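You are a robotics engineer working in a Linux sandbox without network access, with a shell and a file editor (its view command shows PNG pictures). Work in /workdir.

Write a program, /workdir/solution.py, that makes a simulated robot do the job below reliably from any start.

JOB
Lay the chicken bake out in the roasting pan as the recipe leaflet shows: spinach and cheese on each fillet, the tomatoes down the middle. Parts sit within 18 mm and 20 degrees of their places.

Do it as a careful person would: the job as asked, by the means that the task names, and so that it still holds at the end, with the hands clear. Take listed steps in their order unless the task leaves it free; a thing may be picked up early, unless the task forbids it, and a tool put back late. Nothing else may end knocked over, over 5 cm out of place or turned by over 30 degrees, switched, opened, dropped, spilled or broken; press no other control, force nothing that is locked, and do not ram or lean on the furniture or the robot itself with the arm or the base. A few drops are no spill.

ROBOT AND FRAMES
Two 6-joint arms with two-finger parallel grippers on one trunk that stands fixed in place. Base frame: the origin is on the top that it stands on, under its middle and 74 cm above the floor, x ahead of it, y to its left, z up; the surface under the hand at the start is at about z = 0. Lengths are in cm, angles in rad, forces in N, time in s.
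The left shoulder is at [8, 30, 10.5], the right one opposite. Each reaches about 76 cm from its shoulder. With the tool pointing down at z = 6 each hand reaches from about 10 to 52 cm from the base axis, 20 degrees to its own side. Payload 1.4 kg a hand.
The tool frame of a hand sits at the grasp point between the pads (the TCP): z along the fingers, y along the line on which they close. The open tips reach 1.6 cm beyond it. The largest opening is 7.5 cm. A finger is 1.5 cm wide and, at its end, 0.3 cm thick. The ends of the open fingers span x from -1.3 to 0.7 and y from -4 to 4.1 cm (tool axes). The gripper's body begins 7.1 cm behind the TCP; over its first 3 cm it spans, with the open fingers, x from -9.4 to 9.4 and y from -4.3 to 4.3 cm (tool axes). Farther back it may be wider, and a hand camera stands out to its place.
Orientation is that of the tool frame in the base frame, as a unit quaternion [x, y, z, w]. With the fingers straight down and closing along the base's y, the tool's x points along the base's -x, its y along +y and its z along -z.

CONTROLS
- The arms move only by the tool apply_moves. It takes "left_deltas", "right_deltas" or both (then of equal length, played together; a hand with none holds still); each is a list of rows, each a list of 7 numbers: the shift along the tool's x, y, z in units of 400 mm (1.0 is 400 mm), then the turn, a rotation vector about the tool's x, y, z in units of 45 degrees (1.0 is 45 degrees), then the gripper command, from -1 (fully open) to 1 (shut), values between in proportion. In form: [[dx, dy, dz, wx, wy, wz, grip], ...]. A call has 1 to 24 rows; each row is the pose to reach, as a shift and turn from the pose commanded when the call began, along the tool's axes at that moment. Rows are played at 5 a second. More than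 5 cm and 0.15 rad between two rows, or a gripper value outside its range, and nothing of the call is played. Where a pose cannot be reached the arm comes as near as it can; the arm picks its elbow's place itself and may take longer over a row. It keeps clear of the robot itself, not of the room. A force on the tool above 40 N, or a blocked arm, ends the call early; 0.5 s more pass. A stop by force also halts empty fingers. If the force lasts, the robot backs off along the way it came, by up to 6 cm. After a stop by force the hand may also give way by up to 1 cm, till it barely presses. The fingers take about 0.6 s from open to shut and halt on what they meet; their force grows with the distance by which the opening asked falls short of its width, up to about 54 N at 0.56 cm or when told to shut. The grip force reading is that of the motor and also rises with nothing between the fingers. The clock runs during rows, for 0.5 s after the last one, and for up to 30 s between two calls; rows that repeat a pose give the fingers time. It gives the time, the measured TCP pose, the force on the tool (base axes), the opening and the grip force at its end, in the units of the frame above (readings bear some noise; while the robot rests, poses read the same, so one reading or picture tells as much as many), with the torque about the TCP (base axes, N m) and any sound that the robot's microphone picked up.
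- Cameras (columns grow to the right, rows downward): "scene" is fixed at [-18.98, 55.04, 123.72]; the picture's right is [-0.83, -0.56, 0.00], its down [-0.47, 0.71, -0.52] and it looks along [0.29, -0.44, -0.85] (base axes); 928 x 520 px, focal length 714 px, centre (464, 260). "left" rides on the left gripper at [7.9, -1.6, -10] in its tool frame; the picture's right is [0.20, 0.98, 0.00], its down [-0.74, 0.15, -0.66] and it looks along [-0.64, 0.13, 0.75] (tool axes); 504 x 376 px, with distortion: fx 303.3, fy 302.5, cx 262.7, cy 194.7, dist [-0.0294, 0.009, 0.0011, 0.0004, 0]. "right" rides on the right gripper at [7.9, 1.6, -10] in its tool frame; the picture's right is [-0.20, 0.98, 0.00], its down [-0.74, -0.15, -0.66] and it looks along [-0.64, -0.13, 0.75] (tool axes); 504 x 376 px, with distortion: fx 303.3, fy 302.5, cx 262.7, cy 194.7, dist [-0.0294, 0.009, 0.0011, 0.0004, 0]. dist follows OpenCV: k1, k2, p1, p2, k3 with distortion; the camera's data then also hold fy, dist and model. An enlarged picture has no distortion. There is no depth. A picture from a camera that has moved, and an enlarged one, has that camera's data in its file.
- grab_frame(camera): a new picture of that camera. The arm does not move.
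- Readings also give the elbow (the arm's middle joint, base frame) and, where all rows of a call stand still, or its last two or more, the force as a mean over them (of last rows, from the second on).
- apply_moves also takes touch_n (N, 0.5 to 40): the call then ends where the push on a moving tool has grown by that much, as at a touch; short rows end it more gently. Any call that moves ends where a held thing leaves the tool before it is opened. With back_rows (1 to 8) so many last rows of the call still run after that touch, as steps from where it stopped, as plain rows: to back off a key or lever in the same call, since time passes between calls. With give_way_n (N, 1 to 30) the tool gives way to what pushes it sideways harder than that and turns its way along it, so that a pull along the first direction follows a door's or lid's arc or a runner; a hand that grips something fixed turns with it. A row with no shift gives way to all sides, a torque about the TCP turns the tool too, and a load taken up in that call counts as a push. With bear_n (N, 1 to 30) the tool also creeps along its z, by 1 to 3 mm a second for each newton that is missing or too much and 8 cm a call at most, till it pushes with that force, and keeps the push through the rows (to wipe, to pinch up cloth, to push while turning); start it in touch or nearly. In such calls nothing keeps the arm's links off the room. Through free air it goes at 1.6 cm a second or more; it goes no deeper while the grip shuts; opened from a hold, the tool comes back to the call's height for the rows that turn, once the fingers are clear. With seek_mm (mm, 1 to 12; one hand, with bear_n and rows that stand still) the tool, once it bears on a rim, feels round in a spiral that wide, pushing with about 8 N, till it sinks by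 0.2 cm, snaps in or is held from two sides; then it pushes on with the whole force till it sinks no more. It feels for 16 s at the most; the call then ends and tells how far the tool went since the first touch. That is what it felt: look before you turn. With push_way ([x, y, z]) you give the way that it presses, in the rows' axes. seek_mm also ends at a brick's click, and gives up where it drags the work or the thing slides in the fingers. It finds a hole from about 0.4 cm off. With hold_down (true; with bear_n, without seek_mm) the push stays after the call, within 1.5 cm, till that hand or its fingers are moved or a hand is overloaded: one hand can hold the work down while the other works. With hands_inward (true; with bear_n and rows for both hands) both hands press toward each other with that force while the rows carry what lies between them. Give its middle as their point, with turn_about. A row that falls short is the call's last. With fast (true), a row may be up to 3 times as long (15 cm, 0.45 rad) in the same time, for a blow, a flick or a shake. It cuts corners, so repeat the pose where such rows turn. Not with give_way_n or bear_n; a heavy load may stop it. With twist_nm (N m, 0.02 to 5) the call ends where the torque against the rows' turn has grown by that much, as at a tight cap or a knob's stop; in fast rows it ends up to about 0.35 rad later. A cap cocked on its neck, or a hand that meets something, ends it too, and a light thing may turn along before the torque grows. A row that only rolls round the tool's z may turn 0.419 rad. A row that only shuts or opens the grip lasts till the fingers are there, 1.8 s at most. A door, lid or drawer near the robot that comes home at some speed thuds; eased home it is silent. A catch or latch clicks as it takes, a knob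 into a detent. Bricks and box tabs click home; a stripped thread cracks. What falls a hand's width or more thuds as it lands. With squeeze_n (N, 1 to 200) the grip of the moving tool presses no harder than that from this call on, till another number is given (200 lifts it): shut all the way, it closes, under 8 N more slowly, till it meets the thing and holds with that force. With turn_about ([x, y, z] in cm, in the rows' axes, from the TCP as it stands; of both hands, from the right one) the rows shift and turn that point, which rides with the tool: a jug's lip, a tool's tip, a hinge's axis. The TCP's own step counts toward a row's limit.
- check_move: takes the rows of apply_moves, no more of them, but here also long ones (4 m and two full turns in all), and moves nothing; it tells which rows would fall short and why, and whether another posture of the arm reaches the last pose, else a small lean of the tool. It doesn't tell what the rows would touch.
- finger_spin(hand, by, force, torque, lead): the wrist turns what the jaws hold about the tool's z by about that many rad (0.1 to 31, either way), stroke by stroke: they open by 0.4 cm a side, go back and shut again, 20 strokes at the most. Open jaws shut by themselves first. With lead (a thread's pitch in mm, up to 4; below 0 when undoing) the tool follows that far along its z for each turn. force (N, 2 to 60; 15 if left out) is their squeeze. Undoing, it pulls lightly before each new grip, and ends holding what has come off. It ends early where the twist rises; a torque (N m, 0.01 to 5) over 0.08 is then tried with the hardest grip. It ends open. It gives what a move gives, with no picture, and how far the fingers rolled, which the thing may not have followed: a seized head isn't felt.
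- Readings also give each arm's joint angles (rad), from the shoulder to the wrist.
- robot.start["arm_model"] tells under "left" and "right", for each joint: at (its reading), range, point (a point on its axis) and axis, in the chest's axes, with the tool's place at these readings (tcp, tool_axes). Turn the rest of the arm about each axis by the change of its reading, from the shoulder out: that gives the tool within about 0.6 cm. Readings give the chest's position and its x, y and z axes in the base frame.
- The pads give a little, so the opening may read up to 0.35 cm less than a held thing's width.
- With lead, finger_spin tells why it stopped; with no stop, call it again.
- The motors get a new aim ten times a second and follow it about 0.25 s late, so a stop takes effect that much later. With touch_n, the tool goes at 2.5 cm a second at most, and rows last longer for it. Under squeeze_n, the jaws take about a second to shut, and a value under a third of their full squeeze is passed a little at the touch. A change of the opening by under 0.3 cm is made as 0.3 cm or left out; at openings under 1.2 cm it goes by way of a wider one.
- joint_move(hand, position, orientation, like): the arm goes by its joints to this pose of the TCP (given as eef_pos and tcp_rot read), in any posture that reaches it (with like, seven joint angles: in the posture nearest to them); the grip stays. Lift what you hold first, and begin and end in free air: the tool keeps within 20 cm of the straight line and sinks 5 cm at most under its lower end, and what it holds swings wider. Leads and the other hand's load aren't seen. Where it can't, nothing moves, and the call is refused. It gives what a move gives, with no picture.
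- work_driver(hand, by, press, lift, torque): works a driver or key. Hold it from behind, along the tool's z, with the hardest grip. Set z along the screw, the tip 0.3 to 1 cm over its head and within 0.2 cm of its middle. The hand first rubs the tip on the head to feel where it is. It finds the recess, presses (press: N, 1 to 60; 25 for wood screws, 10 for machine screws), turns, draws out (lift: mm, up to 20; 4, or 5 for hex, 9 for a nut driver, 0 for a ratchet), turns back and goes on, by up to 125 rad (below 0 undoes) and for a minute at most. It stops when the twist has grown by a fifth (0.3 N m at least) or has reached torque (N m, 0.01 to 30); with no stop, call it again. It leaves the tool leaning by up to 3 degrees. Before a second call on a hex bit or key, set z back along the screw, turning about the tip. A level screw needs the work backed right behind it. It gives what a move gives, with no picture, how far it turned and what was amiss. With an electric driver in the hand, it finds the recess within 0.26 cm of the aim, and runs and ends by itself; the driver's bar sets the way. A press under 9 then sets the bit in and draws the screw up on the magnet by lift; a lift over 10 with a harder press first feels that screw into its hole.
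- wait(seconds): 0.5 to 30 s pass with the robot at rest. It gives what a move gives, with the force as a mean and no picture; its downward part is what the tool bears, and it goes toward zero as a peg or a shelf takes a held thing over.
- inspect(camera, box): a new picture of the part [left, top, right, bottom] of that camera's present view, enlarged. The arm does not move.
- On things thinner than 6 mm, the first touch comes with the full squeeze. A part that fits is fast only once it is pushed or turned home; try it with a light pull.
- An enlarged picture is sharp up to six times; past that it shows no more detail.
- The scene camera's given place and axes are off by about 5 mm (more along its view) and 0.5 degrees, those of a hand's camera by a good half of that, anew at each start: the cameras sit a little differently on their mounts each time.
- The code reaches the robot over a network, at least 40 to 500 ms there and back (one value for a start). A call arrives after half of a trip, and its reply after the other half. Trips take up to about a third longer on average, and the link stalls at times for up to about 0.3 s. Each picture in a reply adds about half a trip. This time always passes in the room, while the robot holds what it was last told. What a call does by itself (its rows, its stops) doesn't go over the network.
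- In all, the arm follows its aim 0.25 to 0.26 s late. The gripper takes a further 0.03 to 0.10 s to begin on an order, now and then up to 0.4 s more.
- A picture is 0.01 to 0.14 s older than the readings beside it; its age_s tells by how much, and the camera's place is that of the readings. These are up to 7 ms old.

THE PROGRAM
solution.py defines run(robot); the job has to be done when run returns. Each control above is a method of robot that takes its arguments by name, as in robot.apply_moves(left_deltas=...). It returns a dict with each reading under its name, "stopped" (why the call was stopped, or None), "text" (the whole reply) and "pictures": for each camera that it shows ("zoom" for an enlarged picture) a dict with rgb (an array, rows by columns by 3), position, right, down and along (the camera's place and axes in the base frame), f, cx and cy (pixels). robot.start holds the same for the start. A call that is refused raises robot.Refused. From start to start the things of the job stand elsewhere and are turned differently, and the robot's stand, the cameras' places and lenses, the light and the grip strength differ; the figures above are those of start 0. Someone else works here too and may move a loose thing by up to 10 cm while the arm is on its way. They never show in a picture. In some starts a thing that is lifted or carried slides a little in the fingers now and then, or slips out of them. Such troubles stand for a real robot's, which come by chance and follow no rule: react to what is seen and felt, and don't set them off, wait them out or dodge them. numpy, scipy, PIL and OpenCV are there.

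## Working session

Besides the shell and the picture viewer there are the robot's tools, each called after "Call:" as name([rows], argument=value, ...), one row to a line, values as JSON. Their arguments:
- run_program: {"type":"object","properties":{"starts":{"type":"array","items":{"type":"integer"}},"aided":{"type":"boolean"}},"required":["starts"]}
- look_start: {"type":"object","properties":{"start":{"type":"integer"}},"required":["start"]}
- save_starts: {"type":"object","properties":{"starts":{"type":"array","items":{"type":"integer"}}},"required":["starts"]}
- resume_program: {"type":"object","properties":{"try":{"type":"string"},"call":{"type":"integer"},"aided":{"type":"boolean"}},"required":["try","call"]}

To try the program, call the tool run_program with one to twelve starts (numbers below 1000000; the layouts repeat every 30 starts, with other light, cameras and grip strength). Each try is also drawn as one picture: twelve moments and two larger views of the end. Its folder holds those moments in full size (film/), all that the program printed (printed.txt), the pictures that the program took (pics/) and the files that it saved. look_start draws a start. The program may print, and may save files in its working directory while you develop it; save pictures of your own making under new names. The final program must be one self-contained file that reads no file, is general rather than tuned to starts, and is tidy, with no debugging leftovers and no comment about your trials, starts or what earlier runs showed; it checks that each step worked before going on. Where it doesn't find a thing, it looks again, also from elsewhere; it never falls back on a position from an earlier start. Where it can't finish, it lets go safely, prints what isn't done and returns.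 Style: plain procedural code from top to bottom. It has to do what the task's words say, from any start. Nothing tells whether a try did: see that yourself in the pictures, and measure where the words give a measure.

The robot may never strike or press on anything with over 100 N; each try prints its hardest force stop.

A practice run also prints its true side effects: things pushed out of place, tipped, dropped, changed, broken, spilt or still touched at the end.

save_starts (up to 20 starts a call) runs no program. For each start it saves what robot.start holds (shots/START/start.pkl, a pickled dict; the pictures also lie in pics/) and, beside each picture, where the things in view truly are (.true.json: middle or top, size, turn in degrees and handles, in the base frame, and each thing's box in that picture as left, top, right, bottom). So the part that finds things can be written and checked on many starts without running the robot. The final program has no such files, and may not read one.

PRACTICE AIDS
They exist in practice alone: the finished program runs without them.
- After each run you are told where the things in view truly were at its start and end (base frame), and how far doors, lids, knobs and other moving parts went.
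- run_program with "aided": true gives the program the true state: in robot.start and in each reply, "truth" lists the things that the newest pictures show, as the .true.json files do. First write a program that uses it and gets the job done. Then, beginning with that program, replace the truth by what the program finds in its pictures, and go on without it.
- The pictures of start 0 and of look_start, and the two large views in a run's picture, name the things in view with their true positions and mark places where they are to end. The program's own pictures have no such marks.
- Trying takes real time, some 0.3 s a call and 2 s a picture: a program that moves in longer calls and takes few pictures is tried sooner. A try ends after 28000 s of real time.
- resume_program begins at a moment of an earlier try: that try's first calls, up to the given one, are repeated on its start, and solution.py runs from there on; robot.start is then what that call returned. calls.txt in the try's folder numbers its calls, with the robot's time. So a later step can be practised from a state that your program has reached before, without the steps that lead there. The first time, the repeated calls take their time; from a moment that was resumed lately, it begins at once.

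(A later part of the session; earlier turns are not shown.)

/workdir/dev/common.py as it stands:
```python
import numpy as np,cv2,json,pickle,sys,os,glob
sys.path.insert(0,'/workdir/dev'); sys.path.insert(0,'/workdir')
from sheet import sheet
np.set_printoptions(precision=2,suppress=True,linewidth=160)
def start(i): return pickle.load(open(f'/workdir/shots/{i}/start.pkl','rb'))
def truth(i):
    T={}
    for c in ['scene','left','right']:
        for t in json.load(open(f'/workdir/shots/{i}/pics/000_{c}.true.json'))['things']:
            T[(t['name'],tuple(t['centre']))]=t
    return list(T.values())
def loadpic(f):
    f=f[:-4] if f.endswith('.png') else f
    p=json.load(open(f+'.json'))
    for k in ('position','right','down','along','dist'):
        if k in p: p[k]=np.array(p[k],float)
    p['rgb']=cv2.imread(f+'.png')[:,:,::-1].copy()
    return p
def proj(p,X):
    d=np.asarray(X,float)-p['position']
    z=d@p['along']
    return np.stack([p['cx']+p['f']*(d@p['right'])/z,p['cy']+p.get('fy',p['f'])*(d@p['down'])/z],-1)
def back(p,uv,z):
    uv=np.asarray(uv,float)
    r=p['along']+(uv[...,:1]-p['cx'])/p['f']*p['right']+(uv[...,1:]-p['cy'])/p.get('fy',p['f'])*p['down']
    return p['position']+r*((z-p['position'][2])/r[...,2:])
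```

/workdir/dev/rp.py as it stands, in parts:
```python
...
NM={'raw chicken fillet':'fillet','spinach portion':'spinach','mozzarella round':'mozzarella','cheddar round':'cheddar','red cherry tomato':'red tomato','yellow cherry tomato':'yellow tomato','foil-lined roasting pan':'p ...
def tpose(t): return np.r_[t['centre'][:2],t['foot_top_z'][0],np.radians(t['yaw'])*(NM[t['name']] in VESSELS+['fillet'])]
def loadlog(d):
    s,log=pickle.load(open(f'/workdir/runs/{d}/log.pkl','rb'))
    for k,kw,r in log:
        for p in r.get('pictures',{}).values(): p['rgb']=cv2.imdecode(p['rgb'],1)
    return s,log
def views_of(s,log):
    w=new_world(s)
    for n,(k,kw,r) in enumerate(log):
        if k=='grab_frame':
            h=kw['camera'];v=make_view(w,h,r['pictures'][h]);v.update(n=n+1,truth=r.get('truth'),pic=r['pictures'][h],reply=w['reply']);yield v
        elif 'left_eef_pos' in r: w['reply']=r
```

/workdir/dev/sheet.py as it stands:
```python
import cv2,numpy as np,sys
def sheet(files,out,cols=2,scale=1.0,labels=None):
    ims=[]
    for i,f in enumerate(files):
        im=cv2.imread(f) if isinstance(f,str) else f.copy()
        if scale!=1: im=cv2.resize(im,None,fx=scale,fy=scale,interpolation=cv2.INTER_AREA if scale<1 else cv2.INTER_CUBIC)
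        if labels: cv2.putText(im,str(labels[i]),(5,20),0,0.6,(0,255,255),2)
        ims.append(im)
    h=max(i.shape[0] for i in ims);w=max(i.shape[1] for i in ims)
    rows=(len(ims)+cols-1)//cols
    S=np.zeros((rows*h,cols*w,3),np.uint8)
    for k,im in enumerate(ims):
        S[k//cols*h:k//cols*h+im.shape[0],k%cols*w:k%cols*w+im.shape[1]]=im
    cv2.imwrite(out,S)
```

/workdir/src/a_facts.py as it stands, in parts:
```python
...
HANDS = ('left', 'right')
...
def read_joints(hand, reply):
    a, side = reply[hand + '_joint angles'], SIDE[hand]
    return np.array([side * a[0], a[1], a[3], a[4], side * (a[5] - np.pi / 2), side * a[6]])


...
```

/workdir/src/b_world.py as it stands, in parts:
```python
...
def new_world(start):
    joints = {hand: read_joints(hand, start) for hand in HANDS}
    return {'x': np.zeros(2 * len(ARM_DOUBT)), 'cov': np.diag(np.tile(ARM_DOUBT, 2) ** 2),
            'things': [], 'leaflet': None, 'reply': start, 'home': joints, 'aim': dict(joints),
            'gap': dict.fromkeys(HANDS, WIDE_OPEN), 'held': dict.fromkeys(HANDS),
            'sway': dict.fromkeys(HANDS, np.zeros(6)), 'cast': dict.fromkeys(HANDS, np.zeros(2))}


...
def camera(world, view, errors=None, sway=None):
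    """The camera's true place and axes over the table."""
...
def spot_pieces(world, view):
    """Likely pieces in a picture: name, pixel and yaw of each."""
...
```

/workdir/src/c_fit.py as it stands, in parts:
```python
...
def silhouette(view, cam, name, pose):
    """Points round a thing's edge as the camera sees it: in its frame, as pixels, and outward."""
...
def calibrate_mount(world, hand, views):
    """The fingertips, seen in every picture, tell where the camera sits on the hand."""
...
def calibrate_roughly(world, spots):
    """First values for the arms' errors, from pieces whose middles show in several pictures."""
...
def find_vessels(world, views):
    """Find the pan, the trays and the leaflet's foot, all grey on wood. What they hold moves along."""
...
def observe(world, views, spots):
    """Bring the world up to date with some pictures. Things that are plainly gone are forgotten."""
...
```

```bash
cd /workdir && cat src/e_job.py dev/debug.py dev/build.sh dev/rp.py
```

```text
# ---------------------------------------------------------------- moving and looking

SQUEEZE = 4.0  # N; soft food keeps a dent from about 7

# Sweeps of the right arm, mirrored for the left: first joint in degrees, then the other five.
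SWEEPS = [((-10, 15, 40, 65), (0.25, 1.5, 1.36, 0.0, 0.0)),
          ((70, 46, 22, -2, -26, -50), (-0.35, 1.55, 1.4, 0.25, -1.8)),
          ((-60, -35, -10, 15, 40, 65), (-0.35, 1.75, 1.4, -0.2, 1.35))]
PARKED = {hand: np.array([-SIDE[hand] * 1.0, -0.1, 1.7, 1.3, 0.0, 0.0]) for hand in HANDS}


def play(robot, world, hand, postures, step=3.5):
    """Move the arm through the postures. False if the move was stopped on the way."""
    path = subdivide(hand, [world['aim'][hand], *postures], step)
    path += path[-1:] * 2
    grip = 1 - 2 * world['gap'][hand] / WIDE_OPEN if not world['held'][hand] else 1.0
    while path:
        part, path = path[:24], path[24:]
        origin, axes = forward(hand, world['aim'][hand])
        rows = []
        for q in part:
            place, rot = forward(hand, q)
            rows.append([*(axes.T @ (place - origin) / 40).tolist(),
                         *(Rotation.from_matrix(axes.T @ rot).as_rotvec() / (np.pi / 4)).tolist(), float(grip)])
        world['reply'] = robot.apply_moves(**{hand + '_deltas': rows}, squeeze_n=SQUEEZE)
        if world['reply']['stopped']:
            world['aim'][hand] = read_joints(hand, world['reply'])
            return False
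        world['aim'][hand] = part[-1]
    return True


def set_gap(robot, world, hand, gap):
    world['gap'][hand] = gap
    return play(robot, world, hand, [world['aim'][hand]] * 2)


def travel(robot, world, hand, goal):
    """Bring the arm through free air to a posture, with the other arm out of its way."""
    other = HANDS[1 - HANDS.index(hand)]
    if abs(world['aim'][other] - PARKED[other]).max() > 0.1:
        play(robot, world, other, route(world, other, PARKED[other]))
    return play(robot, world, hand, route(world, hand, goal))


def take_view(robot, world, hand):
    return make_view(world, hand, robot.grab_frame(camera=hand)['pictures'][hand])


def survey(robot, world):
    """Sweep both cameras over the table, each time from other angles, and find everything on it."""
    first, views = world['surveys'] == 0, []
    offset = (0, -10, 6, -5)[world['surveys'] % 4]
    world['surveys'] += 1
    for hand in HANDS:
        world['gap'][hand] = WIDE_OPEN
        if first:
            play(robot, world, hand, [drawn_in(world['aim'][hand])])
        else:
            travel(robot, world, hand, drawn_in(world['aim'][hand]))
        for angles, rest in SWEEPS:
            for angle in angles:
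                q = np.r_[np.radians(angle + offset), rest] * [SIDE[hand], 1, 1, 1, SIDE[hand], SIDE[hand]]
                play(robot, world, hand, [q], 4.5)
                views.append(take_view(robot, world, hand))
        play(robot, world, hand, [PARKED[hand]], 4.5)
        if first:
            calibrate_mount(world, hand, [view for view in views if view['hand'] == hand])
    spots = [spot for view in views for spot in spot_pieces(world, view)]
    if first:
        calibrate_roughly(world, spots)
    find_vessels(world, views)
    observe(world, views, spots)
    world['sway'] = dict.fromkeys(HANDS, np.zeros(6))
    world['stale'] = not things_named(world, 'pan')


def look(robot, world, hand):
    """Take a picture where the hand is. The world is stale if it shows a vessel gone."""
    view = take_view(robot, world, hand)
    spots = spot_pieces(world, view)
    if len(things_named(world, 'mozzarella')) >= NEEDED['mozzarella']:
        spots = [spot for spot in spots if spot['name'] != 'mozzarella']
    observe(world, [view], spots)
    world['stale'] |= any(vessel['missed'] for vessel in things_named(world, *VESSELS))
    return view


NEEDED = {name: sum(name == n for step in RECIPE for n, _ in step) for name in PIECES}


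def carry_level(world):
    """The height at which the fingertips pass over everything in the pan and on the trays."""
    return max(pose_of(world, t)[2] + HEIGHT[t['name']] for t in world['things']) + 2.2


def look_at(robot, world, hand, grasp, farther=0.0):
    """Look at a grasp from back along its fingers."""
    place, rot = grasp
    tips = place + TIP * rot[:, 2]
    back = max(6.0, (carry_level(world) - tips[2]) / -rot[2, 2]) + farther
    for extra in np.arange(0, 10, 0.5):
        q = posture(world, hand, place - (back + extra) * rot[:, 2], rot, tips)
        at, axes = true_tool(world, hand, q)
        if (at + TIP * axes[:, 2])[2] > carry_level(world) - 0.2:
            break
    travel(robot, world, hand, q)
    return look(robot, world, hand)


def plumb_line(world, hand, grasp, lowest):
    """Postures from the carrying level straight down to a little over a grasp."""
    place, rot = grasp
    top = max(carry_level(world) + TIP - place[2], 2.5)
    return [posture(world, hand, place + [0, 0, z], rot) for z in np.linspace(top, lowest, 5)]


def descend(robot, world, hand, grasp):
    """Lower the tool onto a grasp pose, making up for what the soft joints fall short by."""
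    line = plumb_line(world, hand, grasp, 1.0)
    if not (travel(robot, world, hand, line[0]) and play(robot, world, hand, line[1:], 1.2)):
        return False
    wanted, goal = line[-1], posture(world, hand, *grasp)
    for _ in range(3):
        lag = wanted - read_joints(hand, world['reply'])
        aim = np.clip(world['aim'][hand] + lag + goal - wanted, JOINT_LOW, JOINT_HIGH)
        if not play(robot, world, hand, [aim], 0.4):
            return False
        wanted = goal
        miss = forward(hand, read_joints(hand, world['reply']))[0] - forward(hand, goal)[0]
        if np.linalg.norm(miss[:2]) < 0.2 and abs(miss[2]) < 0.12:
            break
    return np.linalg.norm(miss) < 0.6


def tool_now(world, hand):
    return true_tool(world, hand, read_joints(hand, world['reply']) + world['sway'][hand])


def rise(robot, world, hand):
    """Lift the tool straight up to the carrying level."""
    place, rot = true_tool(world, hand, world['aim'][hand] + world['sway'][hand])
    return play(robot, world, hand, plumb_line(world, hand, (place, rot), 0.7)[::-1], 1.5)


# ---------------------------------------------------------------- picking and placing

def is_holding(world, hand):
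    held = world['held'][hand]
    return abs(world['reply'][hand + '_finger_gap'] - WIDTH[held['name']] + 0.15) < 0.7


def let_go(robot, world, hand):
    gap = max(world['reply'][hand + '_finger_gap'], WIDTH[world['held'][hand]['name']] - 0.2) + LEAVE_GAP
    world['held'][hand] = None
    set_gap(robot, world, hand, min(gap, WIDE_OPEN))


def planned_grasp(world, leg, pose, spare):
    """The leg's grip on its piece at a pose, with the best heading there; None if there is no room."""
    name = leg['piece']['name']
    options = hold_options(world, free_room(world, [leg['piece']]), name, pose, spare)
    return grasp_of(name, pose, options, leg['way']) if np.isfinite(options[0][leg['way']]) else None


def pick(robot, world, leg):
    """Look at the leg's piece, take it and lift it. True if the hand then holds it."""
    hand, piece = leg['hand'], leg['piece']
    name, before = piece['name'], pose_of(world, piece)
    world['gap'][hand] = WIDE_OPEN
    grasp = planned_grasp(world, leg, before, TAKE_GAP)
    for farther in (0, 4):
        look_at(robot, world, hand, grasp, farther)
        if world['stale'] or piece not in world['things']:
            return False
        if piece['seen']:
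            break
    pose = pose_of(world, piece)
    grasp = planned_grasp(world, leg, pose, TAKE_GAP)
    if grasp is None or abs(wrap(pose[3] - before[3])) > 1:
        return False
    world['gap'][hand] = WIDTH[name] + TAKE_GAP
    if not descend(robot, world, hand, grasp):
        rise(robot, world, hand)
        return False
    place, rot = tool_now(world, hand)
    world['held'][hand] = {'name': name, 'points': (to_table(pose, BODY[name]) - place) @ rot}
    play(robot, world, hand, [world['aim'][hand]] * 6)
    if not is_holding(world, hand):
        let_go(robot, world, hand)
        rise(robot, world, hand)
        return False
    world['things'].remove(piece)
    rise(robot, world, hand)
    return is_holding(world, hand)


def place_piece(robot, world, leg, goal):
    """Carry the held piece to where goal() says, set it down and look at it there."""
    hand, piece = leg['hand'], leg['piece']
    grasp = planned_grasp(world, leg, goal(), LEAVE_GAP)
    look_at(robot, world, hand, grasp)
    if not is_holding(world, hand):
        return False
    pose = goal()
    grasp = planned_grasp(world, leg, pose, LEAVE_GAP) or grasp
    descend(robot, world, hand, (grasp[0] + [0, 0, 0.1], grasp[1]))
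    let_go(robot, world, hand)
    world['things'].append(piece)
    reset_thing(world, piece, pose, piece_doubt(piece['name'], pose[2]))
    rise(robot, world, hand)
    world['gap'][hand] = WIDE_OPEN
    look_at(robot, world, hand, grasp)
    return True


# ---------------------------------------------------------------- the job

UNDER = {'spinach': 'fillet', 'mozzarella': 'spinach', 'cheddar': 'spinach'}


def nominal_pose(world, spot):
    pan = pose_of(world, things_named(world, 'pan')[0])
    yaw = -(-pan[3] % np.pi)
    return np.r_[to_table([*pan[:3], yaw], np.array(spot, float)), FLOOR, yaw]


def piece_at(world, name, spot):
    """The piece of this kind that sits well at this place of the recipe, or None."""
    goal = goal_pose(world, name, spot)
    for piece in things_named(world, name):
        pose = pose_of(world, piece)
        if (goal is not None and np.linalg.norm(pose[:2] - nominal_pose(world, spot)[:2]) < 1.2
                and abs(pose[2] - goal[2]) < 0.9
                and (name != 'fillet' or abs(wrap(pose[3] - goal[3])) < np.radians(13))):
            return piece
    return None


def goal_pose(world, name, spot):
    """Where to set a piece down for a place of the recipe; None while what it lies on is missing."""
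    pose = nominal_pose(world, spot)
    if name in UNDER:
        base = piece_at(world, UNDER[name], spot)
        if base is None:
            return None
        under = pose_of(world, base)
        pose[:3] = *(0.7 * under[:2] + 0.3 * pose[:2]), under[2] + HEIGHT[base['name']]
    return pose * [1, 1, 1, name == 'fillet']


def open_places(world):
    """The places still empty in the first step of the recipe that has any."""
    for step in RECIPE:
        places = [(name, spot) for name, spot in step if piece_at(world, name, spot) is None]
        if places:
            return places
    return []


def loose_pieces(world, name):
    placed = [piece_at(world, n, spot) for step in RECIPE for n, spot in step]
    return [piece for piece in things_named(world, name) if piece not in placed]


def run(robot):
    world = new_world(robot.start)
    world.update(surveys=0, stale=True)
    for _ in range(40):
        if world['stale']:
            survey(robot, world)
        places = open_places(world)
        if not places:
            break
        name, spot = places[0]
        pieces = loose_pieces(world, name)
        if not pieces:
            world['stale'] = True
            if world['surveys'] > 2:
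                break
            continue
        leg = plan_move(world, pieces, goal_pose(world, name, spot))
        if leg is None:
            print('no way', name, spot)
            break
        hand = leg['hand']
        goal = (lambda: goal_pose(world, name, spot)) if leg['final'] else (lambda: leg['to'])
        if not (pick(robot, world, leg) and place_piece(robot, world, leg, goal)):
            world['held'][hand] = None
    for hand in HANDS:
        travel(robot, world, hand, PARKED[hand])
    print('not done:', open_places(world))


# ======== development tracing (not part of the final program)
import pickle as _pk, time as _tm
np.set_printoptions(precision=2, suppress=True, linewidth=200)
_LOG = []; _TRUTH = {}
class _Spy:
    def __init__(s, r): s.r = r; s.start = r.start; s.Refused = r.Refused; s.n = 0
    def __getattr__(s, k):
        def call(**kw):
            s.n += 1
            out = getattr(s.r, k)(**kw)
            keep = dict(out)
            if 'pictures' in out: keep['pictures'] = {c: dict(p, rgb=cv2.imencode('.png', p['rgb'])[1]) for c, p in out['pictures'].items()}
            _LOG.append((k, kw, keep))
            if out.get('stopped') or 'reach' in out.get('text', ''): print('  !! call', s.n, k, out.get('stopped'), [l for l in out['text'].split('\n') if 'reach' in l])
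            return out
        return call
def _wrap(name, before=None, after=None):
    f = globals()[name]
    def g(*a, **k):
        if before: before(*a, **k)
        r = f(*a, **k)
        if after: after(r, *a, **k)
        return r
    globals()[name] = g
def _things(w): return '; '.join('%s %.1f %.1f %.1f%s (%d/%d)' % (t['name'][:5], *pose_of(w, t)[:3], ' %.0f' % np.degrees(wrap(pose_of(w, t)[3])) if t['name'] in VESSELS + ['fillet'] else '', t.get('seen', 0), t.get('missed', 0)) for t in w['things'])
_wrap('survey', after=lambda r, rb, w: print('SURVEY call', rb.n, _things(w), 'leaflet', w['leaflet'], *[np.degrees(arm_errors(w, h)[:6]).round(1) for h in HANDS]))
_wrap('pick', before=lambda rb, w, leg: print('LEG call', rb.n, 't', w['reply']['time_s'], leg['piece']['name'], pose_of(w, leg['piece']), '->', leg['to'], leg['hand'], 'tilt %.0f rise %.1f' % (np.degrees(GRIPS[leg['way'][1]][0]), GRIPS[leg['way'][1]][1]), 'final' if leg['final'] else 'RELAY'),
      after=lambda r, rb, w, leg: print('  pick', r, 'gap', w['reply'][leg['hand'] + '_finger_gap'], 'grip', w['reply'][leg['hand'] + '_grasp_force']))
_wrap('place_piece', after=lambda r, rb, w, leg, *a: print('  place', r, pose_of(w, leg['piece']), leg['piece'].get('seen'), leg['piece'] in w['things']))
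_wrap('descend', before=lambda rb, w, *a: w.update(n0=rb.n), after=lambda r, rb, w, h, g: print('  descend', r, 'calls', rb.n - w['n0'], 'miss', tool_now(w, h)[0] - g[0], 'force', w['reply'][h + '_wrist_force']))
def _diff(r, rb, w, h):
    gone = [t for t in w['pre'] if t not in w['things']]; new = [t for t in w['things'] if t not in w['pre']]
    if gone or new or w['stale']: print('  LOOK call', rb.n, 'gone', [(t['name'], pose_of(w, t)) for t in gone], 'new', [(t['name'], pose_of(w, t)) for t in new], 'stale', w['stale'], [t['name'] for t in things_named(w, *VESSELS) if t['missed']])
_wrap('look', before=lambda rb, w, h: w.update(pre=list(w['things'])), after=_diff)
_run = run
def run(robot):
    spy = _Spy(robot); t = _tm.process_time()
    try: _run(spy)
    finally:
        print('calls', spy.n, 'cpu', round(_tm.process_time() - t))
        _pk.dump((robot.start, _LOG), open('log.pkl', 'wb'))
#!/bin/sh
cd /workdir
if [ "$1" = final ]; then cat src/[a-e]_*.py > solution.py; else cat src/[a-e]_*.py dev/debug.py > solution.py; fi
python -c "import solution"
from common import *
import solution as S
from solution import *
NM={'raw chicken fillet':'fillet','spinach portion':'spinach','mozzarella round':'mozzarella','cheddar round':'cheddar','red cherry tomato':'red tomato','yellow cherry tomato':'yellow tomato','foil-lined roasting pan':'pan','steel tray':'topping tray','white tray':'fillet tray'}
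def tpose(t): return np.r_[t['centre'][:2],t['foot_top_z'][0],np.radians(t['yaw'])*(NM[t['name']] in VESSELS+['fillet'])]
def loadlog(d):
    s,log=pickle.load(open(f'/workdir/runs/{d}/log.pkl','rb'))
    for k,kw,r in log:
        for p in r.get('pictures',{}).values(): p['rgb']=cv2.imdecode(p['rgb'],1)
    return s,log
def views_of(s,log):
    w=new_world(s)
    for n,(k,kw,r) in enumerate(log):
        if k=='grab_frame':
            h=kw['camera'];v=make_view(w,h,r['pictures'][h]);v.update(n=n+1,truth=r.get('truth'),pic=r['pictures'][h],reply=w['reply']);yield v
        elif 'left_eef_pos' in r: w['reply']=r
```

```bash
cd /workdir && cat dev/t12.py dev/t13.py dev/common.py | head -150; cat runs/008_start16/printed.txt | cut -c1-260
```

```text
from rp import *
from scipy.optimize import least_squares
s,log=loadlog(sys.argv[1]);w=new_world(s);V=list(views_of(s,log))
V0=V[:32]
for h in HANDS: calibrate_mount(w,h,[v for v in V0 if v['hand']==h])
SP=[x for v in V0 for x in spot_pieces(w,v)];calibrate_roughly(w,SP);find_vessels(w,V0);observe(w,V0,SP)
out=[];ves={t['name']:pose_of(w,t) for t in things_named(w,*VESSELS)}
for v in V:
    u=dict(w,things=[],x=w['x'][:48],cov=w['cov'][:48,:48]);h=v['hand'];v['sway']=np.zeros(6)
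    tcp=true_tool(w,h,v['q'])[0]
    for t in v['truth']:
        if np.linalg.norm(np.array(t['centre'])-tcp)>3.5: add_thing(u,NM[t['name']],tpose(t),[.05]*4)
    maps=relief(u);cam0=cam=camera(w,v);x=np.zeros(6)
    def mv(x): Q=Rotation.from_rotvec(x[:3]).as_matrix();return tcp+Q@(cam0[0]-tcp)+x[3:],Q@cam0[1]
    for re in ((30,14,6),(14,8,5),(6,4)):
        F=[fit_outline(v,mv(x),maps,t['name'],t['at'],pose_of(u,t),re) for t in u['things']];F=[f for f in F if is_seen(f)]
        if len(F)<2: break
        r=least_squares(lambda x:np.r_[misses(v,mv(x),F,u['x'],arm_errors(w,h))/2,x/([.03]*3+[1]*3)],x,loss='soft_l1',f_scale=.5);x=r.x
    else:
        p=v['pic'];t,R=forward(h,v['q']);dp=p['position']-(t+R@CAMERA_PLACE[h])
        out.append((v['n'],h,v['q'],x,cam0,F and [(f['name'],pose_of(u,[t for t in u['things'] if t['at']==f['at']][0]),f['local'],f['edge'],f['normal']) for f in F],v['lens']))
        if v['n']>70 and not 178<v['n']<250 and v['n']<420: print(v['n'],h[0],v['q'],'rot',np.degrees(x[:3]).round(1),'tcp',x[3:].round(1),len(F),'dp',dp.round(1))
pickle.dump((w['x'][:48],w['home'],out),open(f'dev/cam_{sys.argv[1]}.pkl','wb'))
from rp import *
from scipy.optimize import least_squares
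x0,home,out=pickle.load(open(f'dev/cam_{sys.argv[1]}.pkl','rb'));s,log=loadlog(sys.argv[1])
def lastdir(h,n):
    Q=[read_joints(h,r) for k,kw,r in log[:n] if k=='apply_moves'];d=np.zeros(6)
    for a,b in zip(Q,Q[1:]): d=np.clip(d+(b-a)/0.005,-1,1)
    return d
def grav(h,q):
    t,R=forward(h,q);com=t+R@[-3.5,0,-10]-BASE[h];rad=np.array([np.cos(q[0]),np.sin(q[0]),0]);rc=com@rad
    r1=2;r2=r1+26.4*np.sin(q[1]);r3=r2+25.22*np.sin(q[1]+q[2]-.24)
    t3=(rc-r3);t2=(rc-r2)+1.0*(r3-r2)*.8;t1=(rc-r1)+1.0*((r3-r2)*.8+r2-r1)+.8*(r2-r1)
    return np.array([t1/100,t2/50,t3/10,np.sin(q[4])])
for h in HANDS:
    O=[o for o in out if o[1]==h and sum(len(f[2]) for f in o[5])>30]
    D=[(o[2],grav(h,o[2]),lastdir(h,o[0]),np.vstack([to_table(f[1],f[2]) for f in o[5]]),np.vstack([f[3] for f in o[5]]),np.vstack([f[4] for f in o[5]]),np.concatenate([[EDGE_BIAS[f[0]]]*len(f[2]) for f in o[5]]),{'lens':o[6],'hand':h,'q':o[2]}) for o in O]
    w={'home':home};n=24;print(h,len(D))
    for mode in ('','g','b','s','t','gb','gs','gt','gbst'):
        def res(x):
            R=[]
            for q,g,d,X,E,N,B,v in D:
                sw=np.zeros(6)
                if 'g' in mode: sw[1:5]+=x[n:n+4]*(g-grav(h,home[h])) if 0 else x[n:n+4]*(g-G0)
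                if 'b' in mode: sw+=x[n+4:n+10]*d
                if 's' in mode: sw+=x[n+10:n+16]*(q-home[h])
                if 't' in mode: sw[3:5]+=x[n+16:n+18]*np.tanh(g[2:]*[20,40])
                R.append(((project(v,camera(w,v,x[:n],sw),X)-E)*N).sum(1)+x[B])
            return R
        G0=grav(h,home[h]);sd=np.r_[ARM_DOUBT,[.03]*4,[.01]*6,[.03]*6,[.02]*2]
        r=least_squares(lambda x:np.r_[np.concatenate(res(x))/3,x/sd],np.r_[x0[ARM_AT[h]:ARM_AT[h]+n],np.zeros(18)],loss='soft_l1',f_scale=.4,x_scale=sd,max_nfev=12);x=r.x;R=res(x)
        m=np.array([np.mean(abs(a)) for a in R]);k=np.array([o[0]>70 and not 178<o[0]<250 and o[0]<420 for o in O])
        print(' %4s'%mode,'survey %.2f work %.2f worst %.1f'%(np.median(m[~k]),np.median(m[k]),m.max()),np.degrees(x[:6]).round(1),*([np.degrees(x[n:n+4]).round(1)] if 'g' in mode else []),*([np.degrees(x[n+4:n+10]).round(2)] if 'b' in mode else []),*([(100*x[n+10:n+16]).round(1)] if 's' in mode else []),*([np.degrees(x[n+16:]).round(2)] if 't' in mode else []))
    print([(o[0],round(a,1)) for o,a in zip(O,m.tolist()) if a>1.3])
import numpy as np,cv2,json,pickle,sys,os,glob
sys.path.insert(0,'/workdir/dev'); sys.path.insert(0,'/workdir')
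from sheet import sheet
np.set_printoptions(precision=2,suppress=True,linewidth=160)
def start(i): return pickle.load(open(f'/workdir/shots/{i}/start.pkl','rb'))
def truth(i):
    T={}
    for c in ['scene','left','right']:
        for t in json.load(open(f'/workdir/shots/{i}/pics/000_{c}.true.json'))['things']:
            T[(t['name'],tuple(t['centre']))]=t
    return list(T.values())
def loadpic(f):
    f=f[:-4] if f.endswith('.png') else f
    p=json.load(open(f+'.json'))
    for k in ('position','right','down','along','dist'):
        if k in p: p[k]=np.array(p[k],float)
    p['rgb']=cv2.imread(f+'.png')[:,:,::-1].copy()
    return p
def proj(p,X):
    d=np.asarray(X,float)-p['position']
    z=d@p['along']
    return np.stack([p['cx']+p['f']*(d@p['right'])/z,p['cy']+p.get('fy',p['f'])*(d@p['down'])/z],-1)
def back(p,uv,z):
    uv=np.asarray(uv,float)
    r=p['along']+(uv[...,:1]-p['cx'])/p['f']*p['right']+(uv[...,1:]-p['cy'])/p.get('fy',p['f'])*p['down']
    return p['position']+r*((z-p['position'][2])/r[...,2:])
SURVEY call 70 pan 37.2 3.0 0.0 -90 (15/0); fille 34.2 33.5 -0.0 -78 (15/0); toppi 37.2 -27.6 -0.0 -90 (13/0); fille 26.2 27.1 0.4 -2 (8/0); fille 39.8 39.3 0.4 8 (9/0); fille 26.6 36.4 0.4 16 (6/0); fille 41.8 30.6 0.4 -163 (10/0); red t 33.7 -33.9 0.4 (8/0);
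LEG call 70 t 102.6 fillet [26.57 36.44  0.42  0.29] -> [42.71  9.49  0.4  -1.57] left tilt 0 rise 0.3 final
  descend True calls 3 miss [0.14 0.03 0.05] force [0.0, -0.9, 2.0]
  pick True gap 4.62 grip 7.2
  descend True calls 3 miss [-0.13  0.04 -0.03] force [-2.8, 2.1, 2.9]
  place True [42.74  9.35  0.42 -1.56] 1 True
LEG call 86 t 147.6 fillet [26.24 27.11  0.42 -0.03] -> [31.72 -3.53  0.4  -1.57] left tilt 0 rise 0.3 final
  descend True calls 3 miss [-0.06 -0.07 -0.09] force [2.2, 1.6, 0.6]
  pick True gap 4.6 grip 8.1
  descend True calls 5 miss [-0.11  0.16  0.06] force [2.6, -5.6, 10.0]
  place True [31.99 -3.65  0.43 -1.53] 1 True
LEG call 104 t 182.0 fillet [39.82 39.33  0.38  0.14] -> [42.71 -3.52  0.4  -1.57] left tilt 5 rise 0.3 final
  descend True calls 5 miss [ 0.04 -0.03 -0.09] force [0.6, 0.6, -2.1]
  pick True gap 4.62 grip 7.1
  descend True calls 5 miss [ 0.02 -0.05  0.09] force [-2.8, 3.3, -0.8]
  place True [42.95 -3.26  0.41 -1.52] 1 True
LEG call 124 t 220.5 fillet [41.76 30.62  0.38  3.43] -> [25.48 33.19  0.4  -1.35] left tilt 0 rise 0.3 RELAY
  descend True calls 3 miss [-0.05 -0.02 -0.03] force [-0.3, 0.4, 2.3]
  pick True gap 4.64 grip 7.1
  descend True calls 3 miss [-0.05  0.05  0.09] force [-0.2, 0.7, 0.4]
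  place True [25.38 33.5   0.42 -1.37] 1 True
LEG call 140 t 253.0 fillet [25.38 33.5   0.42 -1.37] -> [31.69  9.45  0.4  -1.57] left tilt 0 rise 0.3 final
  descend True calls 3 miss [ 0.02  0.15 -0.1 ] force [1.2, -0.9, 1.0]
  pick True gap 4.62 grip 6.5
  descend True calls 4 miss [ 0.04 -0.02 -0.07] force [-0.1, -0.5, 1.8]
  place True [31.7   9.39  0.41 -1.58] 1 True
LEG call 158 t 288.6 red tomato [ 33.67 -33.98   0.4   -0.  ] -> [37.18 12.86  0.4  -0.  ] right tilt 20 rise 0.3 final
  descend True calls 3 miss [-0.13 -0.03 -0.1 ] force [0.2, 0.5, 1.7]
  pick True gap 2.68 grip 5.6
  descend True calls 5 miss [0.37 0.21 0.18] force [0.7, 3.4, 11.8]
  LOOK call 177 gone [('fillet', array([42.85,  9.46,  0.38, -1.56])), ('red tomato', array([37.18, 12.85,  0.4 , -0.  ]))] new [] stale False []
  place True [37.18 12.85  0.4  -0.  ] 0 False
SURVEY call 249 pan 37.2 2.9 -0.0 -90 (13/0); fille 34.1 33.5 -0.1 -78 (15/0); toppi 37.1 -27.7 -0.0 -90 (10/0); red t 25.0 -33.6 0.4 (3/0); yello 47.2 -34.9 0.4 (7/0); yello 38.5 -33.6 0.4 (7/0); spina 33.7 -20.6 0.4 (7/0); spina 40.5 -20.5 0.4 (8/0); spina 2
LEG call 249 t 438.8 yellow tomato [ 38.47 -33.6    0.39  -0.  ] -> [37.16  6.23  0.4  -0.  ] right tilt -5 rise 0.3 final
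  descend True calls 3 miss [-0.09  0.07 -0.08] force [-0.9, 0.0, 1.7]
  pick True gap 2.68 grip 5.1
  descend True calls 3 miss [ 0.09 -0.15 -0.06] force [-5.5, -7.0, -0.9]
  place True [37.21  6.2   0.4  -0.  ] 1 True
LEG call 266 t 483.9 yellow tomato [ 47.13 -34.87   0.38   0.  ] -> [37.18 -0.35  0.4  -0.  ] right tilt 5 rise 0.3 final
  descend True calls 5 miss [-0.23 -0.01 -0.33] force [7.1, 0.5, 0.4]
  pick True gap 2.71 grip 5.4
  descend True calls 3 miss [-0.01  0.05  0.08] force [-6.5, -4.8, -0.1]
  place True [37.44 -0.36  0.39 -0.  ] 1 True
LEG call 285 t 520.9 red tomato [ 24.93 -33.57   0.42  -0.  ] -> [37.19 -6.95  0.4  -0.  ] right tilt 0 rise 0.3 final
  descend True calls 3 miss [ 0.02 -0.   -0.09] force [0.2, 1.4, 2.2]
  pick True gap 2.75 grip 3.4
  descend True calls 3 miss [ 0.07 -0.04  0.07] force [-1.9, -1.0, 0.9]
  place True [37.31 -7.04  0.4  -0.  ] 1 True
LEG call 301 t 551.4 spinach [ 27.11 -20.57   0.42   0.  ] -> [42.79  9.55  2.64 -0.  ] left tilt -10 rise 0.3 final
  descend True calls 4 miss [-0.15  0.11 -0.01] force [5.4, -6.5, 4.2]
  pick True gap 3.96 grip 4.0
  descend True calls 5 miss [ 0.13 -0.06 -0.1 ] force [-6.3, 4.1, -0.5]
  place True [43.07  9.82  2.61 -0.  ] 1 True
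LEG call 322 t 599.3 spinach [ 33.74 -20.54   0.4   -0.  ] -> [31.96 -3.58  2.73 -0.  ] right tilt 0 rise 0.3 final
  descend True calls 3 miss [0.04 0.12 0.01] force [-0.5, 0.1, 2.1]
  pick True gap 3.92 grip 6.3
  descend True calls 3 miss [-0.07 -0.1  -0.01] force [1.1, 0.2, 0.9]
  place True [32.45 -3.62  2.7   0.  ] 1 True
LEG call 340 t 636.6 spinach [ 40.44 -20.5    0.36   0.  ] -> [42.89 -3.32  2.62 -0.  ] right tilt 10 rise 0.3 final
  descend True calls 3 miss [0.02 0.03 0.07] force [-1.1, -0.8, 0.4]
  pick True gap 3.89 grip 6.1
  descend True calls 4 miss [-0.18  0.04  0.02] force [1.7, 0.8, 6.4]
  place True [42.64 -4.06  2.45 -0.  ] 1 True
LEG call 357 t 666.5 spinach [ 47.09 -20.43   0.36   0.  ] -> [31.66  9.52  2.74 -0.  ] right tilt 10 rise 0.3 final
  descend True calls 3 miss [0.1  0.08 0.08] force [-0.4, -0.4, 1.6]
  pick True gap 3.96 grip 6.6
  descend True calls 4 miss [ 0.02 -0.06  0.04] force [-6.5, -7.1, 1.2]
  LOOK call 374 gone [('red tomato', array([37.32, 11.99,  0.37, -0.  ])), ('yellow tomato', array([37.19,  6.29,  0.39, -0.  ])), ('yellow tomato', array([37.46, -0.33,  0.39, -0.  ]))] new [('red tomato', array([38.18, 13.25,  0.41,  0.  ])), ('yellow tomato
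  place True [31.65  9.53  2.75  0.  ] 0 True
LEG call 374 t 698.5 yellow tomato [38.11  0.45  0.41  0.  ] -> [37.19 -0.34  0.4  -0.  ] left tilt 5 rise 0.3 final
  LOOK call 379 gone [('yellow tomato', array([37.29,  6.54,  0.4 ,  0.  ]))] new [('yellow tomato', array([37.19,  6.37,  0.4 ,  0.  ]))] stale False []
  descend True calls 5 miss [ 0.05 -0.06 -0.21] force [1.0, -0.9, 0.6]
  pick True gap 2.64 grip 8.2
  descend True calls 3 miss [-0.16 -0.03 -0.03] force [4.3, -3.2, -0.5]
  place True [37.02 -0.34  0.4  -0.  ] 1 True
LEG call 395 t 742.4 mozzarella [ 47.13 -27.77   0.36   0.  ] -> [43.02  9.78  4.08 -0.  ] right tilt 30 rise 0.3 final
  descend True calls 4 miss [ 0.07  0.   -0.05] force [-3.8, -0.1, -0.2]
  pick True gap 3.56 grip 2.8
  descend True calls 5 miss [ 0.12  0.17 -0.01] force [1.6, 1.6, 0.6]
  LOOK call 416 gone [('spinach', array([43.13,  9.9 ,  2.46, -0.  ]))] new [] stale False []
  place True [43.01  9.79  4.06 -0.  ] 0 True
SURVEY call 488 pan 37.2 3.0 0.0 -90 (17/0); fille 34.1 33.6 -0.1 -78 (13/0); toppi 37.1 -27.6 -0.1 -90 (14/0); mozza 40.4 -27.8 0.4 (8/0); chedd 33.8 -27.8 0.4 (6/0); chedd 16.9 -26.0 0.1 (7/0); fille 32.2 -3.5 0.6 -87 (11/0); fille 43.1 -3.2 0.4 -87 (7/0); f
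not done: [('spinach', (-6.5, 5.5))]
calls 490 cpu 78
```

```bash
cd /workdir/dev && timeout 500 python t12.py 008_start16 2>&1 | tail -80
```

```text
72 l [ 0.35 -0.06  2.04  1.13  0.04  0.02] rot [-0.5 -0.7  0.2] tcp [-0.   0.1  0.1] 3 dp [ 0.  -0.1  0. ]
88 l [-0.1  -0.1   2.08  1.13  0.04 -0.09] rot [-0.1 -0.1  0.1] tcp [ 0.1 -0.  -0.1] 2 dp [ 0.  -0.1  0. ]
95 l [-0.98  0.76  0.93  1.4   0.05  0.55] rot [ 0.4 -0.2 -0.1] tcp [ 0.4  0.3 -0.3] 2 dp [-0.  -0.1  0. ]
104 l [-0.97  0.76  0.94  1.39  0.04  0.58] rot [-0.1 -0.3  0.4] tcp [ 0.2  0.3 -0.6] 2 dp [-0.1 -0.1  0. ]
106 l [0.29 0.34 1.58 1.11 0.05 0.13] rot [-0.6 -0.1 -0. ] tcp [-0.1  0.3 -0.1] 2 dp [ 0.  -0.1  0. ]
115 l [-0.76  0.96  0.55  1.45  0.1   0.77] rot [ 1.5 -5.3  0.7] tcp [-0.9 -0.4 -0.3] 2 dp [-0.1 -0.2  0. ]
124 l [-0.77  0.95  0.58  1.44  0.11  0.77] rot [ 0.6 -0.7 -0.1] tcp [ 0.1  0.3 -0.6] 3 dp [-0.  -0.1  0. ]
158 l [-0.76  0.31  1.63  1.16  0.04  0.78] rot [-0.1 -1.4  0.1] tcp [-0.   0.2 -0.4] 3 dp [-0.1 -0.1  0. ]
161 r [-0.11 -0.09  2.1   0.91  0.03  0.07] rot [-0.1 -0.6  0.2] tcp [ 0.1  0.2 -0. ] 3 dp [-0.1  0.1  0. ]
251 r [-0.11  0.61  1.22  1.5  -0.02  0.07] rot [ 0.3 -0.6 -0.1] tcp [0.3 0.1 0.1] 4 dp [-0.1  0.1  0. ]
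259 r [ 0.94  0.81  0.88  1.48  0.08 -1.8 ] rot [-0.5  0.5 -0.5] tcp [ 0.6 -0.3 -0.4] 4 dp [-0.1  0.1  0. ]
266 r [ 0.95  0.81  0.89  1.47  0.08 -1.81] rot [-0.5  0.1 -0.7] tcp [ 0.6 -0.2 -0.6] 6 dp [-0.2  0.1 -0. ]
269 r [-0.1   0.76  0.92  1.47  0.02  0.07] rot [ 0.2  1.  -0.4] tcp [ 0.1 -0.1  0.1] 2 dp [-0.   0.1  0. ]
278 r [0.7  0.8  0.86 1.48 0.03 0.45] rot [ 0.7  1.1 -0.3] tcp [ 0.4 -0.3 -0.4] 4 dp [-0.1  0.2  0. ]
285 r [0.7  0.81 0.85 1.49 0.04 0.45] rot [-0.1 -3.8 -0.3] tcp [ 0.1 -0.3 -0.4] 4 dp [-0.1  0.2 -0. ]
287 r [-0.12 -0.02  2.02  1.26  0.01 -0.13] rot [-0.2 -2.7 -0.9] tcp [ 0.3  0.7 -0.9] 2 dp [-0.1  0.1  0. ]
294 r [ 0.56  0.73  0.99  1.5  -0.    0.32] rot [-0.4 -0.6 -0.1] tcp [ 0.2 -0.  -0.2] 8 dp [-0.1  0.1  0.1]
301 r [ 0.56  0.72  1.02  1.49 -0.    0.33] rot [-0.4 -0.7 -0.5] tcp [ 0.4 -0.2 -0.3] 6 dp [-0.   0.1  0. ]
305 l [-1.03  1.02  0.5   1.45  0.21 -1.9 ] rot [-0.2 -0.9 -0.2] tcp [ 0.3  0.4 -0.8] 3 dp [ 0.  -0.1  0.1]
313 l [-0.68  0.71  0.95  1.47 -0.1   0.95] rot [ 0.4 -0.6  0.2] tcp [ 0.1  0.  -0.3] 5 dp [-0.1 -0.1  0. ]
322 l [-0.68  0.73  0.94  1.48 -0.11  0.97] rot [-0.1  0.3 -0. ] tcp [ 0.3  0.2 -0.4] 7 dp [-0.1 -0.1  0. ]
326 r [ 0.33  0.36  1.56  1.33 -0.01 -0.12] rot [-0.2 -0.5 -0.3] tcp [0.2 0.1 0.1] 5 dp [-0.1  0.1  0. ]
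333 r [ 0.73  0.62  1.08  1.49 -0.    0.07] rot [-0.8 -1.1 -0.7] tcp [ 0.2 -0.1 -0.3] 4 dp [-0.1  0.1  0. ]
340 r [ 0.73  0.62  1.09  1.49 -0.    0.07] rot [-0.7 -0.7 -0.8] tcp [ 0.4 -0.1 -0.3] 7 dp [-0.1  0.1  0. ]
342 r [ 0.27  0.42  1.47  1.22 -0.05 -0.38] rot [-0.   0.3 -0.4] tcp [ 0.3 -0.2  0.2] 4 dp [-0.1  0.2  0. ]
349 r [ 0.6   0.87  0.65  1.52 -0.01 -0.06] rot [ 1.  -1.1 -0.3] tcp [ 0.4 -0.1  0.2] 6 dp [-0.1  0.1  0. ]
357 r [ 0.59  0.86  0.71  1.5   0.   -0.06] rot [-1.1 -0.9 -0.7] tcp [ 0.  -0.2 -0.2] 4 dp [-0.1  0.2  0.2]
359 r [ 0.23  0.71  1.01  1.37 -0.05 -0.41] rot [ 0.3  1.3 -0.4] tcp [ 0.3 -0.3  0.1] 2 dp [-0.1  0.1 -0. ]
366 r [0.94 0.84 0.7  1.46 0.01 0.07] rot [-0.8 -1.6 -0.5] tcp [ 0.  -0.3 -0.6] 4 dp [-0.1  0.1  0.1]
374 r [0.95 0.85 0.69 1.46 0.02 0.08] rot [-1.1  0.6  0. ] tcp [ 0.2 -0.9 -1. ] 7 dp [-0.1  0.1 -0. ]
379 l [-0.72  0.72  0.96  1.32  0.02 -0.33] rot [ 0.5 -0.8  0.1] tcp [ 0.1  0.2 -0.3] 7 dp [ 0.  -0.1  0. ]
388 l [-0.73  0.69  1.03  1.31 -0.01 -0.75] rot [0.7 1.  0.1] tcp [ 0.2  0.2 -0.3] 7 dp [-0.  -0.1  0. ]
395 l [-0.73  0.69  1.03  1.31 -0.01 -0.75] rot [ 0.6 -1.1  0.4] tcp [ 0.3  0.2 -0.4] 6 dp [ 0.  -0.1  0. ]
399 r [0.08 0.21 1.83 0.7  0.04 0.04] rot [ 0.1 -2.2 -0. ] tcp [-0.3  0.1  0.1] 2 dp [-0.1  0.1  0. ]
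407 r [ 0.78  0.76  0.84  1.11 -0.02 -0.07] rot [-3.2  4.9 -2.3] tcp [1.  0.1 0.1] 2 dp [-0.1  0.1  0.1]
Traceback (most recent call last):
  File "/workdir/dev/t12.py", line 23, in <module>
    pickle.dump((w['x'][:48],w['home'],out),open(f'dev/cam_{sys.argv[1]}.pkl','wb'))
                                            ~~~~^^^^^^^^^^^^^^^^^^^^^^^^^^^^^^^^^^^
FileNotFoundError: [Errno 2] No such file or directory: 'dev/cam_008_start16.pkl'
```

```bash
cd /workdir && cat > dev/t14.py <<'E'
from rp import *
s,log=loadlog(sys.argv[1]);w=new_world(s);V=list(views_of(s,log))
V0=V[:32]
for h in HANDS: calibrate_mount(w,h,[v for v in V0 if v['hand']==h])
SP=[x for v in V0 for x in spot_pieces(w,v)];calibrate_roughly(w,SP);find_vessels(w,V0);observe(w,V0,SP)
ims=[]
for v in V:
    if v['n'] in map(int,sys.argv[2:]):
        p=v['pic'];lens=np.array([[p['f'],0,p['cx']],[0,p['fy'],p['cy']],[0,0,1]])
        im=cv2.undistort(np.ascontiguousarray(p['rgb']),lens,np.array(p['dist']),None,v['lens']);im=cv2.resize(im,None,fx=1.5,fy=1.5)
        v['sway']=np.zeros(6);cam=camera(w,v)
        for t in v['truth']:
            l,px,nn=silhouette(v,cam,NM[t['name']],tpose(t))
            cv2.polylines(im,[(px*1.5).astype(np.int32)],True,(0,0,255),1)
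        cv2.putText(im,'%d age %.2f'%(v['n'],p.get('age_s',0)),(5,20),0,.7,(255,0,0),2)
        print(v['n'],v['q'],v['reply'][v['hand']+'_elbow'],v['reply'][v['hand']+'_joint angles'],v['reply'][v['hand']+'_wrist_force'])
        ims.append(im[:,:,::-1])
while len(ims)%2: ims.append(ims[0]*0)
cv2.imwrite('/workdir/dev/o.png',np.vstack([np.hstack(ims[i:i+2]) for i in range(0,len(ims),2)]))
E
python dev/t14.py 008_start16 349 357 366 374
```

```text
349 [ 0.6   0.87  0.65  1.52 -0.01 -0.06] [24.3, -17.49, 27.59] [0.602, 0.869, 0.0, 0.649, 1.518, 1.559, -0.061] [0.6, 0.6, 1.0]
357 [ 0.59  0.86  0.71  1.5   0.   -0.06] [24.21, -17.6, 27.7] [0.595, 0.862, 0.0, 0.709, 1.499, 1.574, -0.059] [2.2, 0.5, -2.1]
366 [0.94 0.84 0.7  1.46 0.01 0.07] [18.69, -12.5, 28.2] [0.944, 0.838, 0.0, 0.702, 1.464, 1.581, 0.07] [-4.8, -7.3, -4.2]
374 [0.95 0.85 0.69 1.46 0.02 0.08] [18.7, -12.3, 27.99] [0.948, 0.846, 0.0, 0.691, 1.461, 1.592, 0.079] [-4.5, -5.6, -2.5]
```

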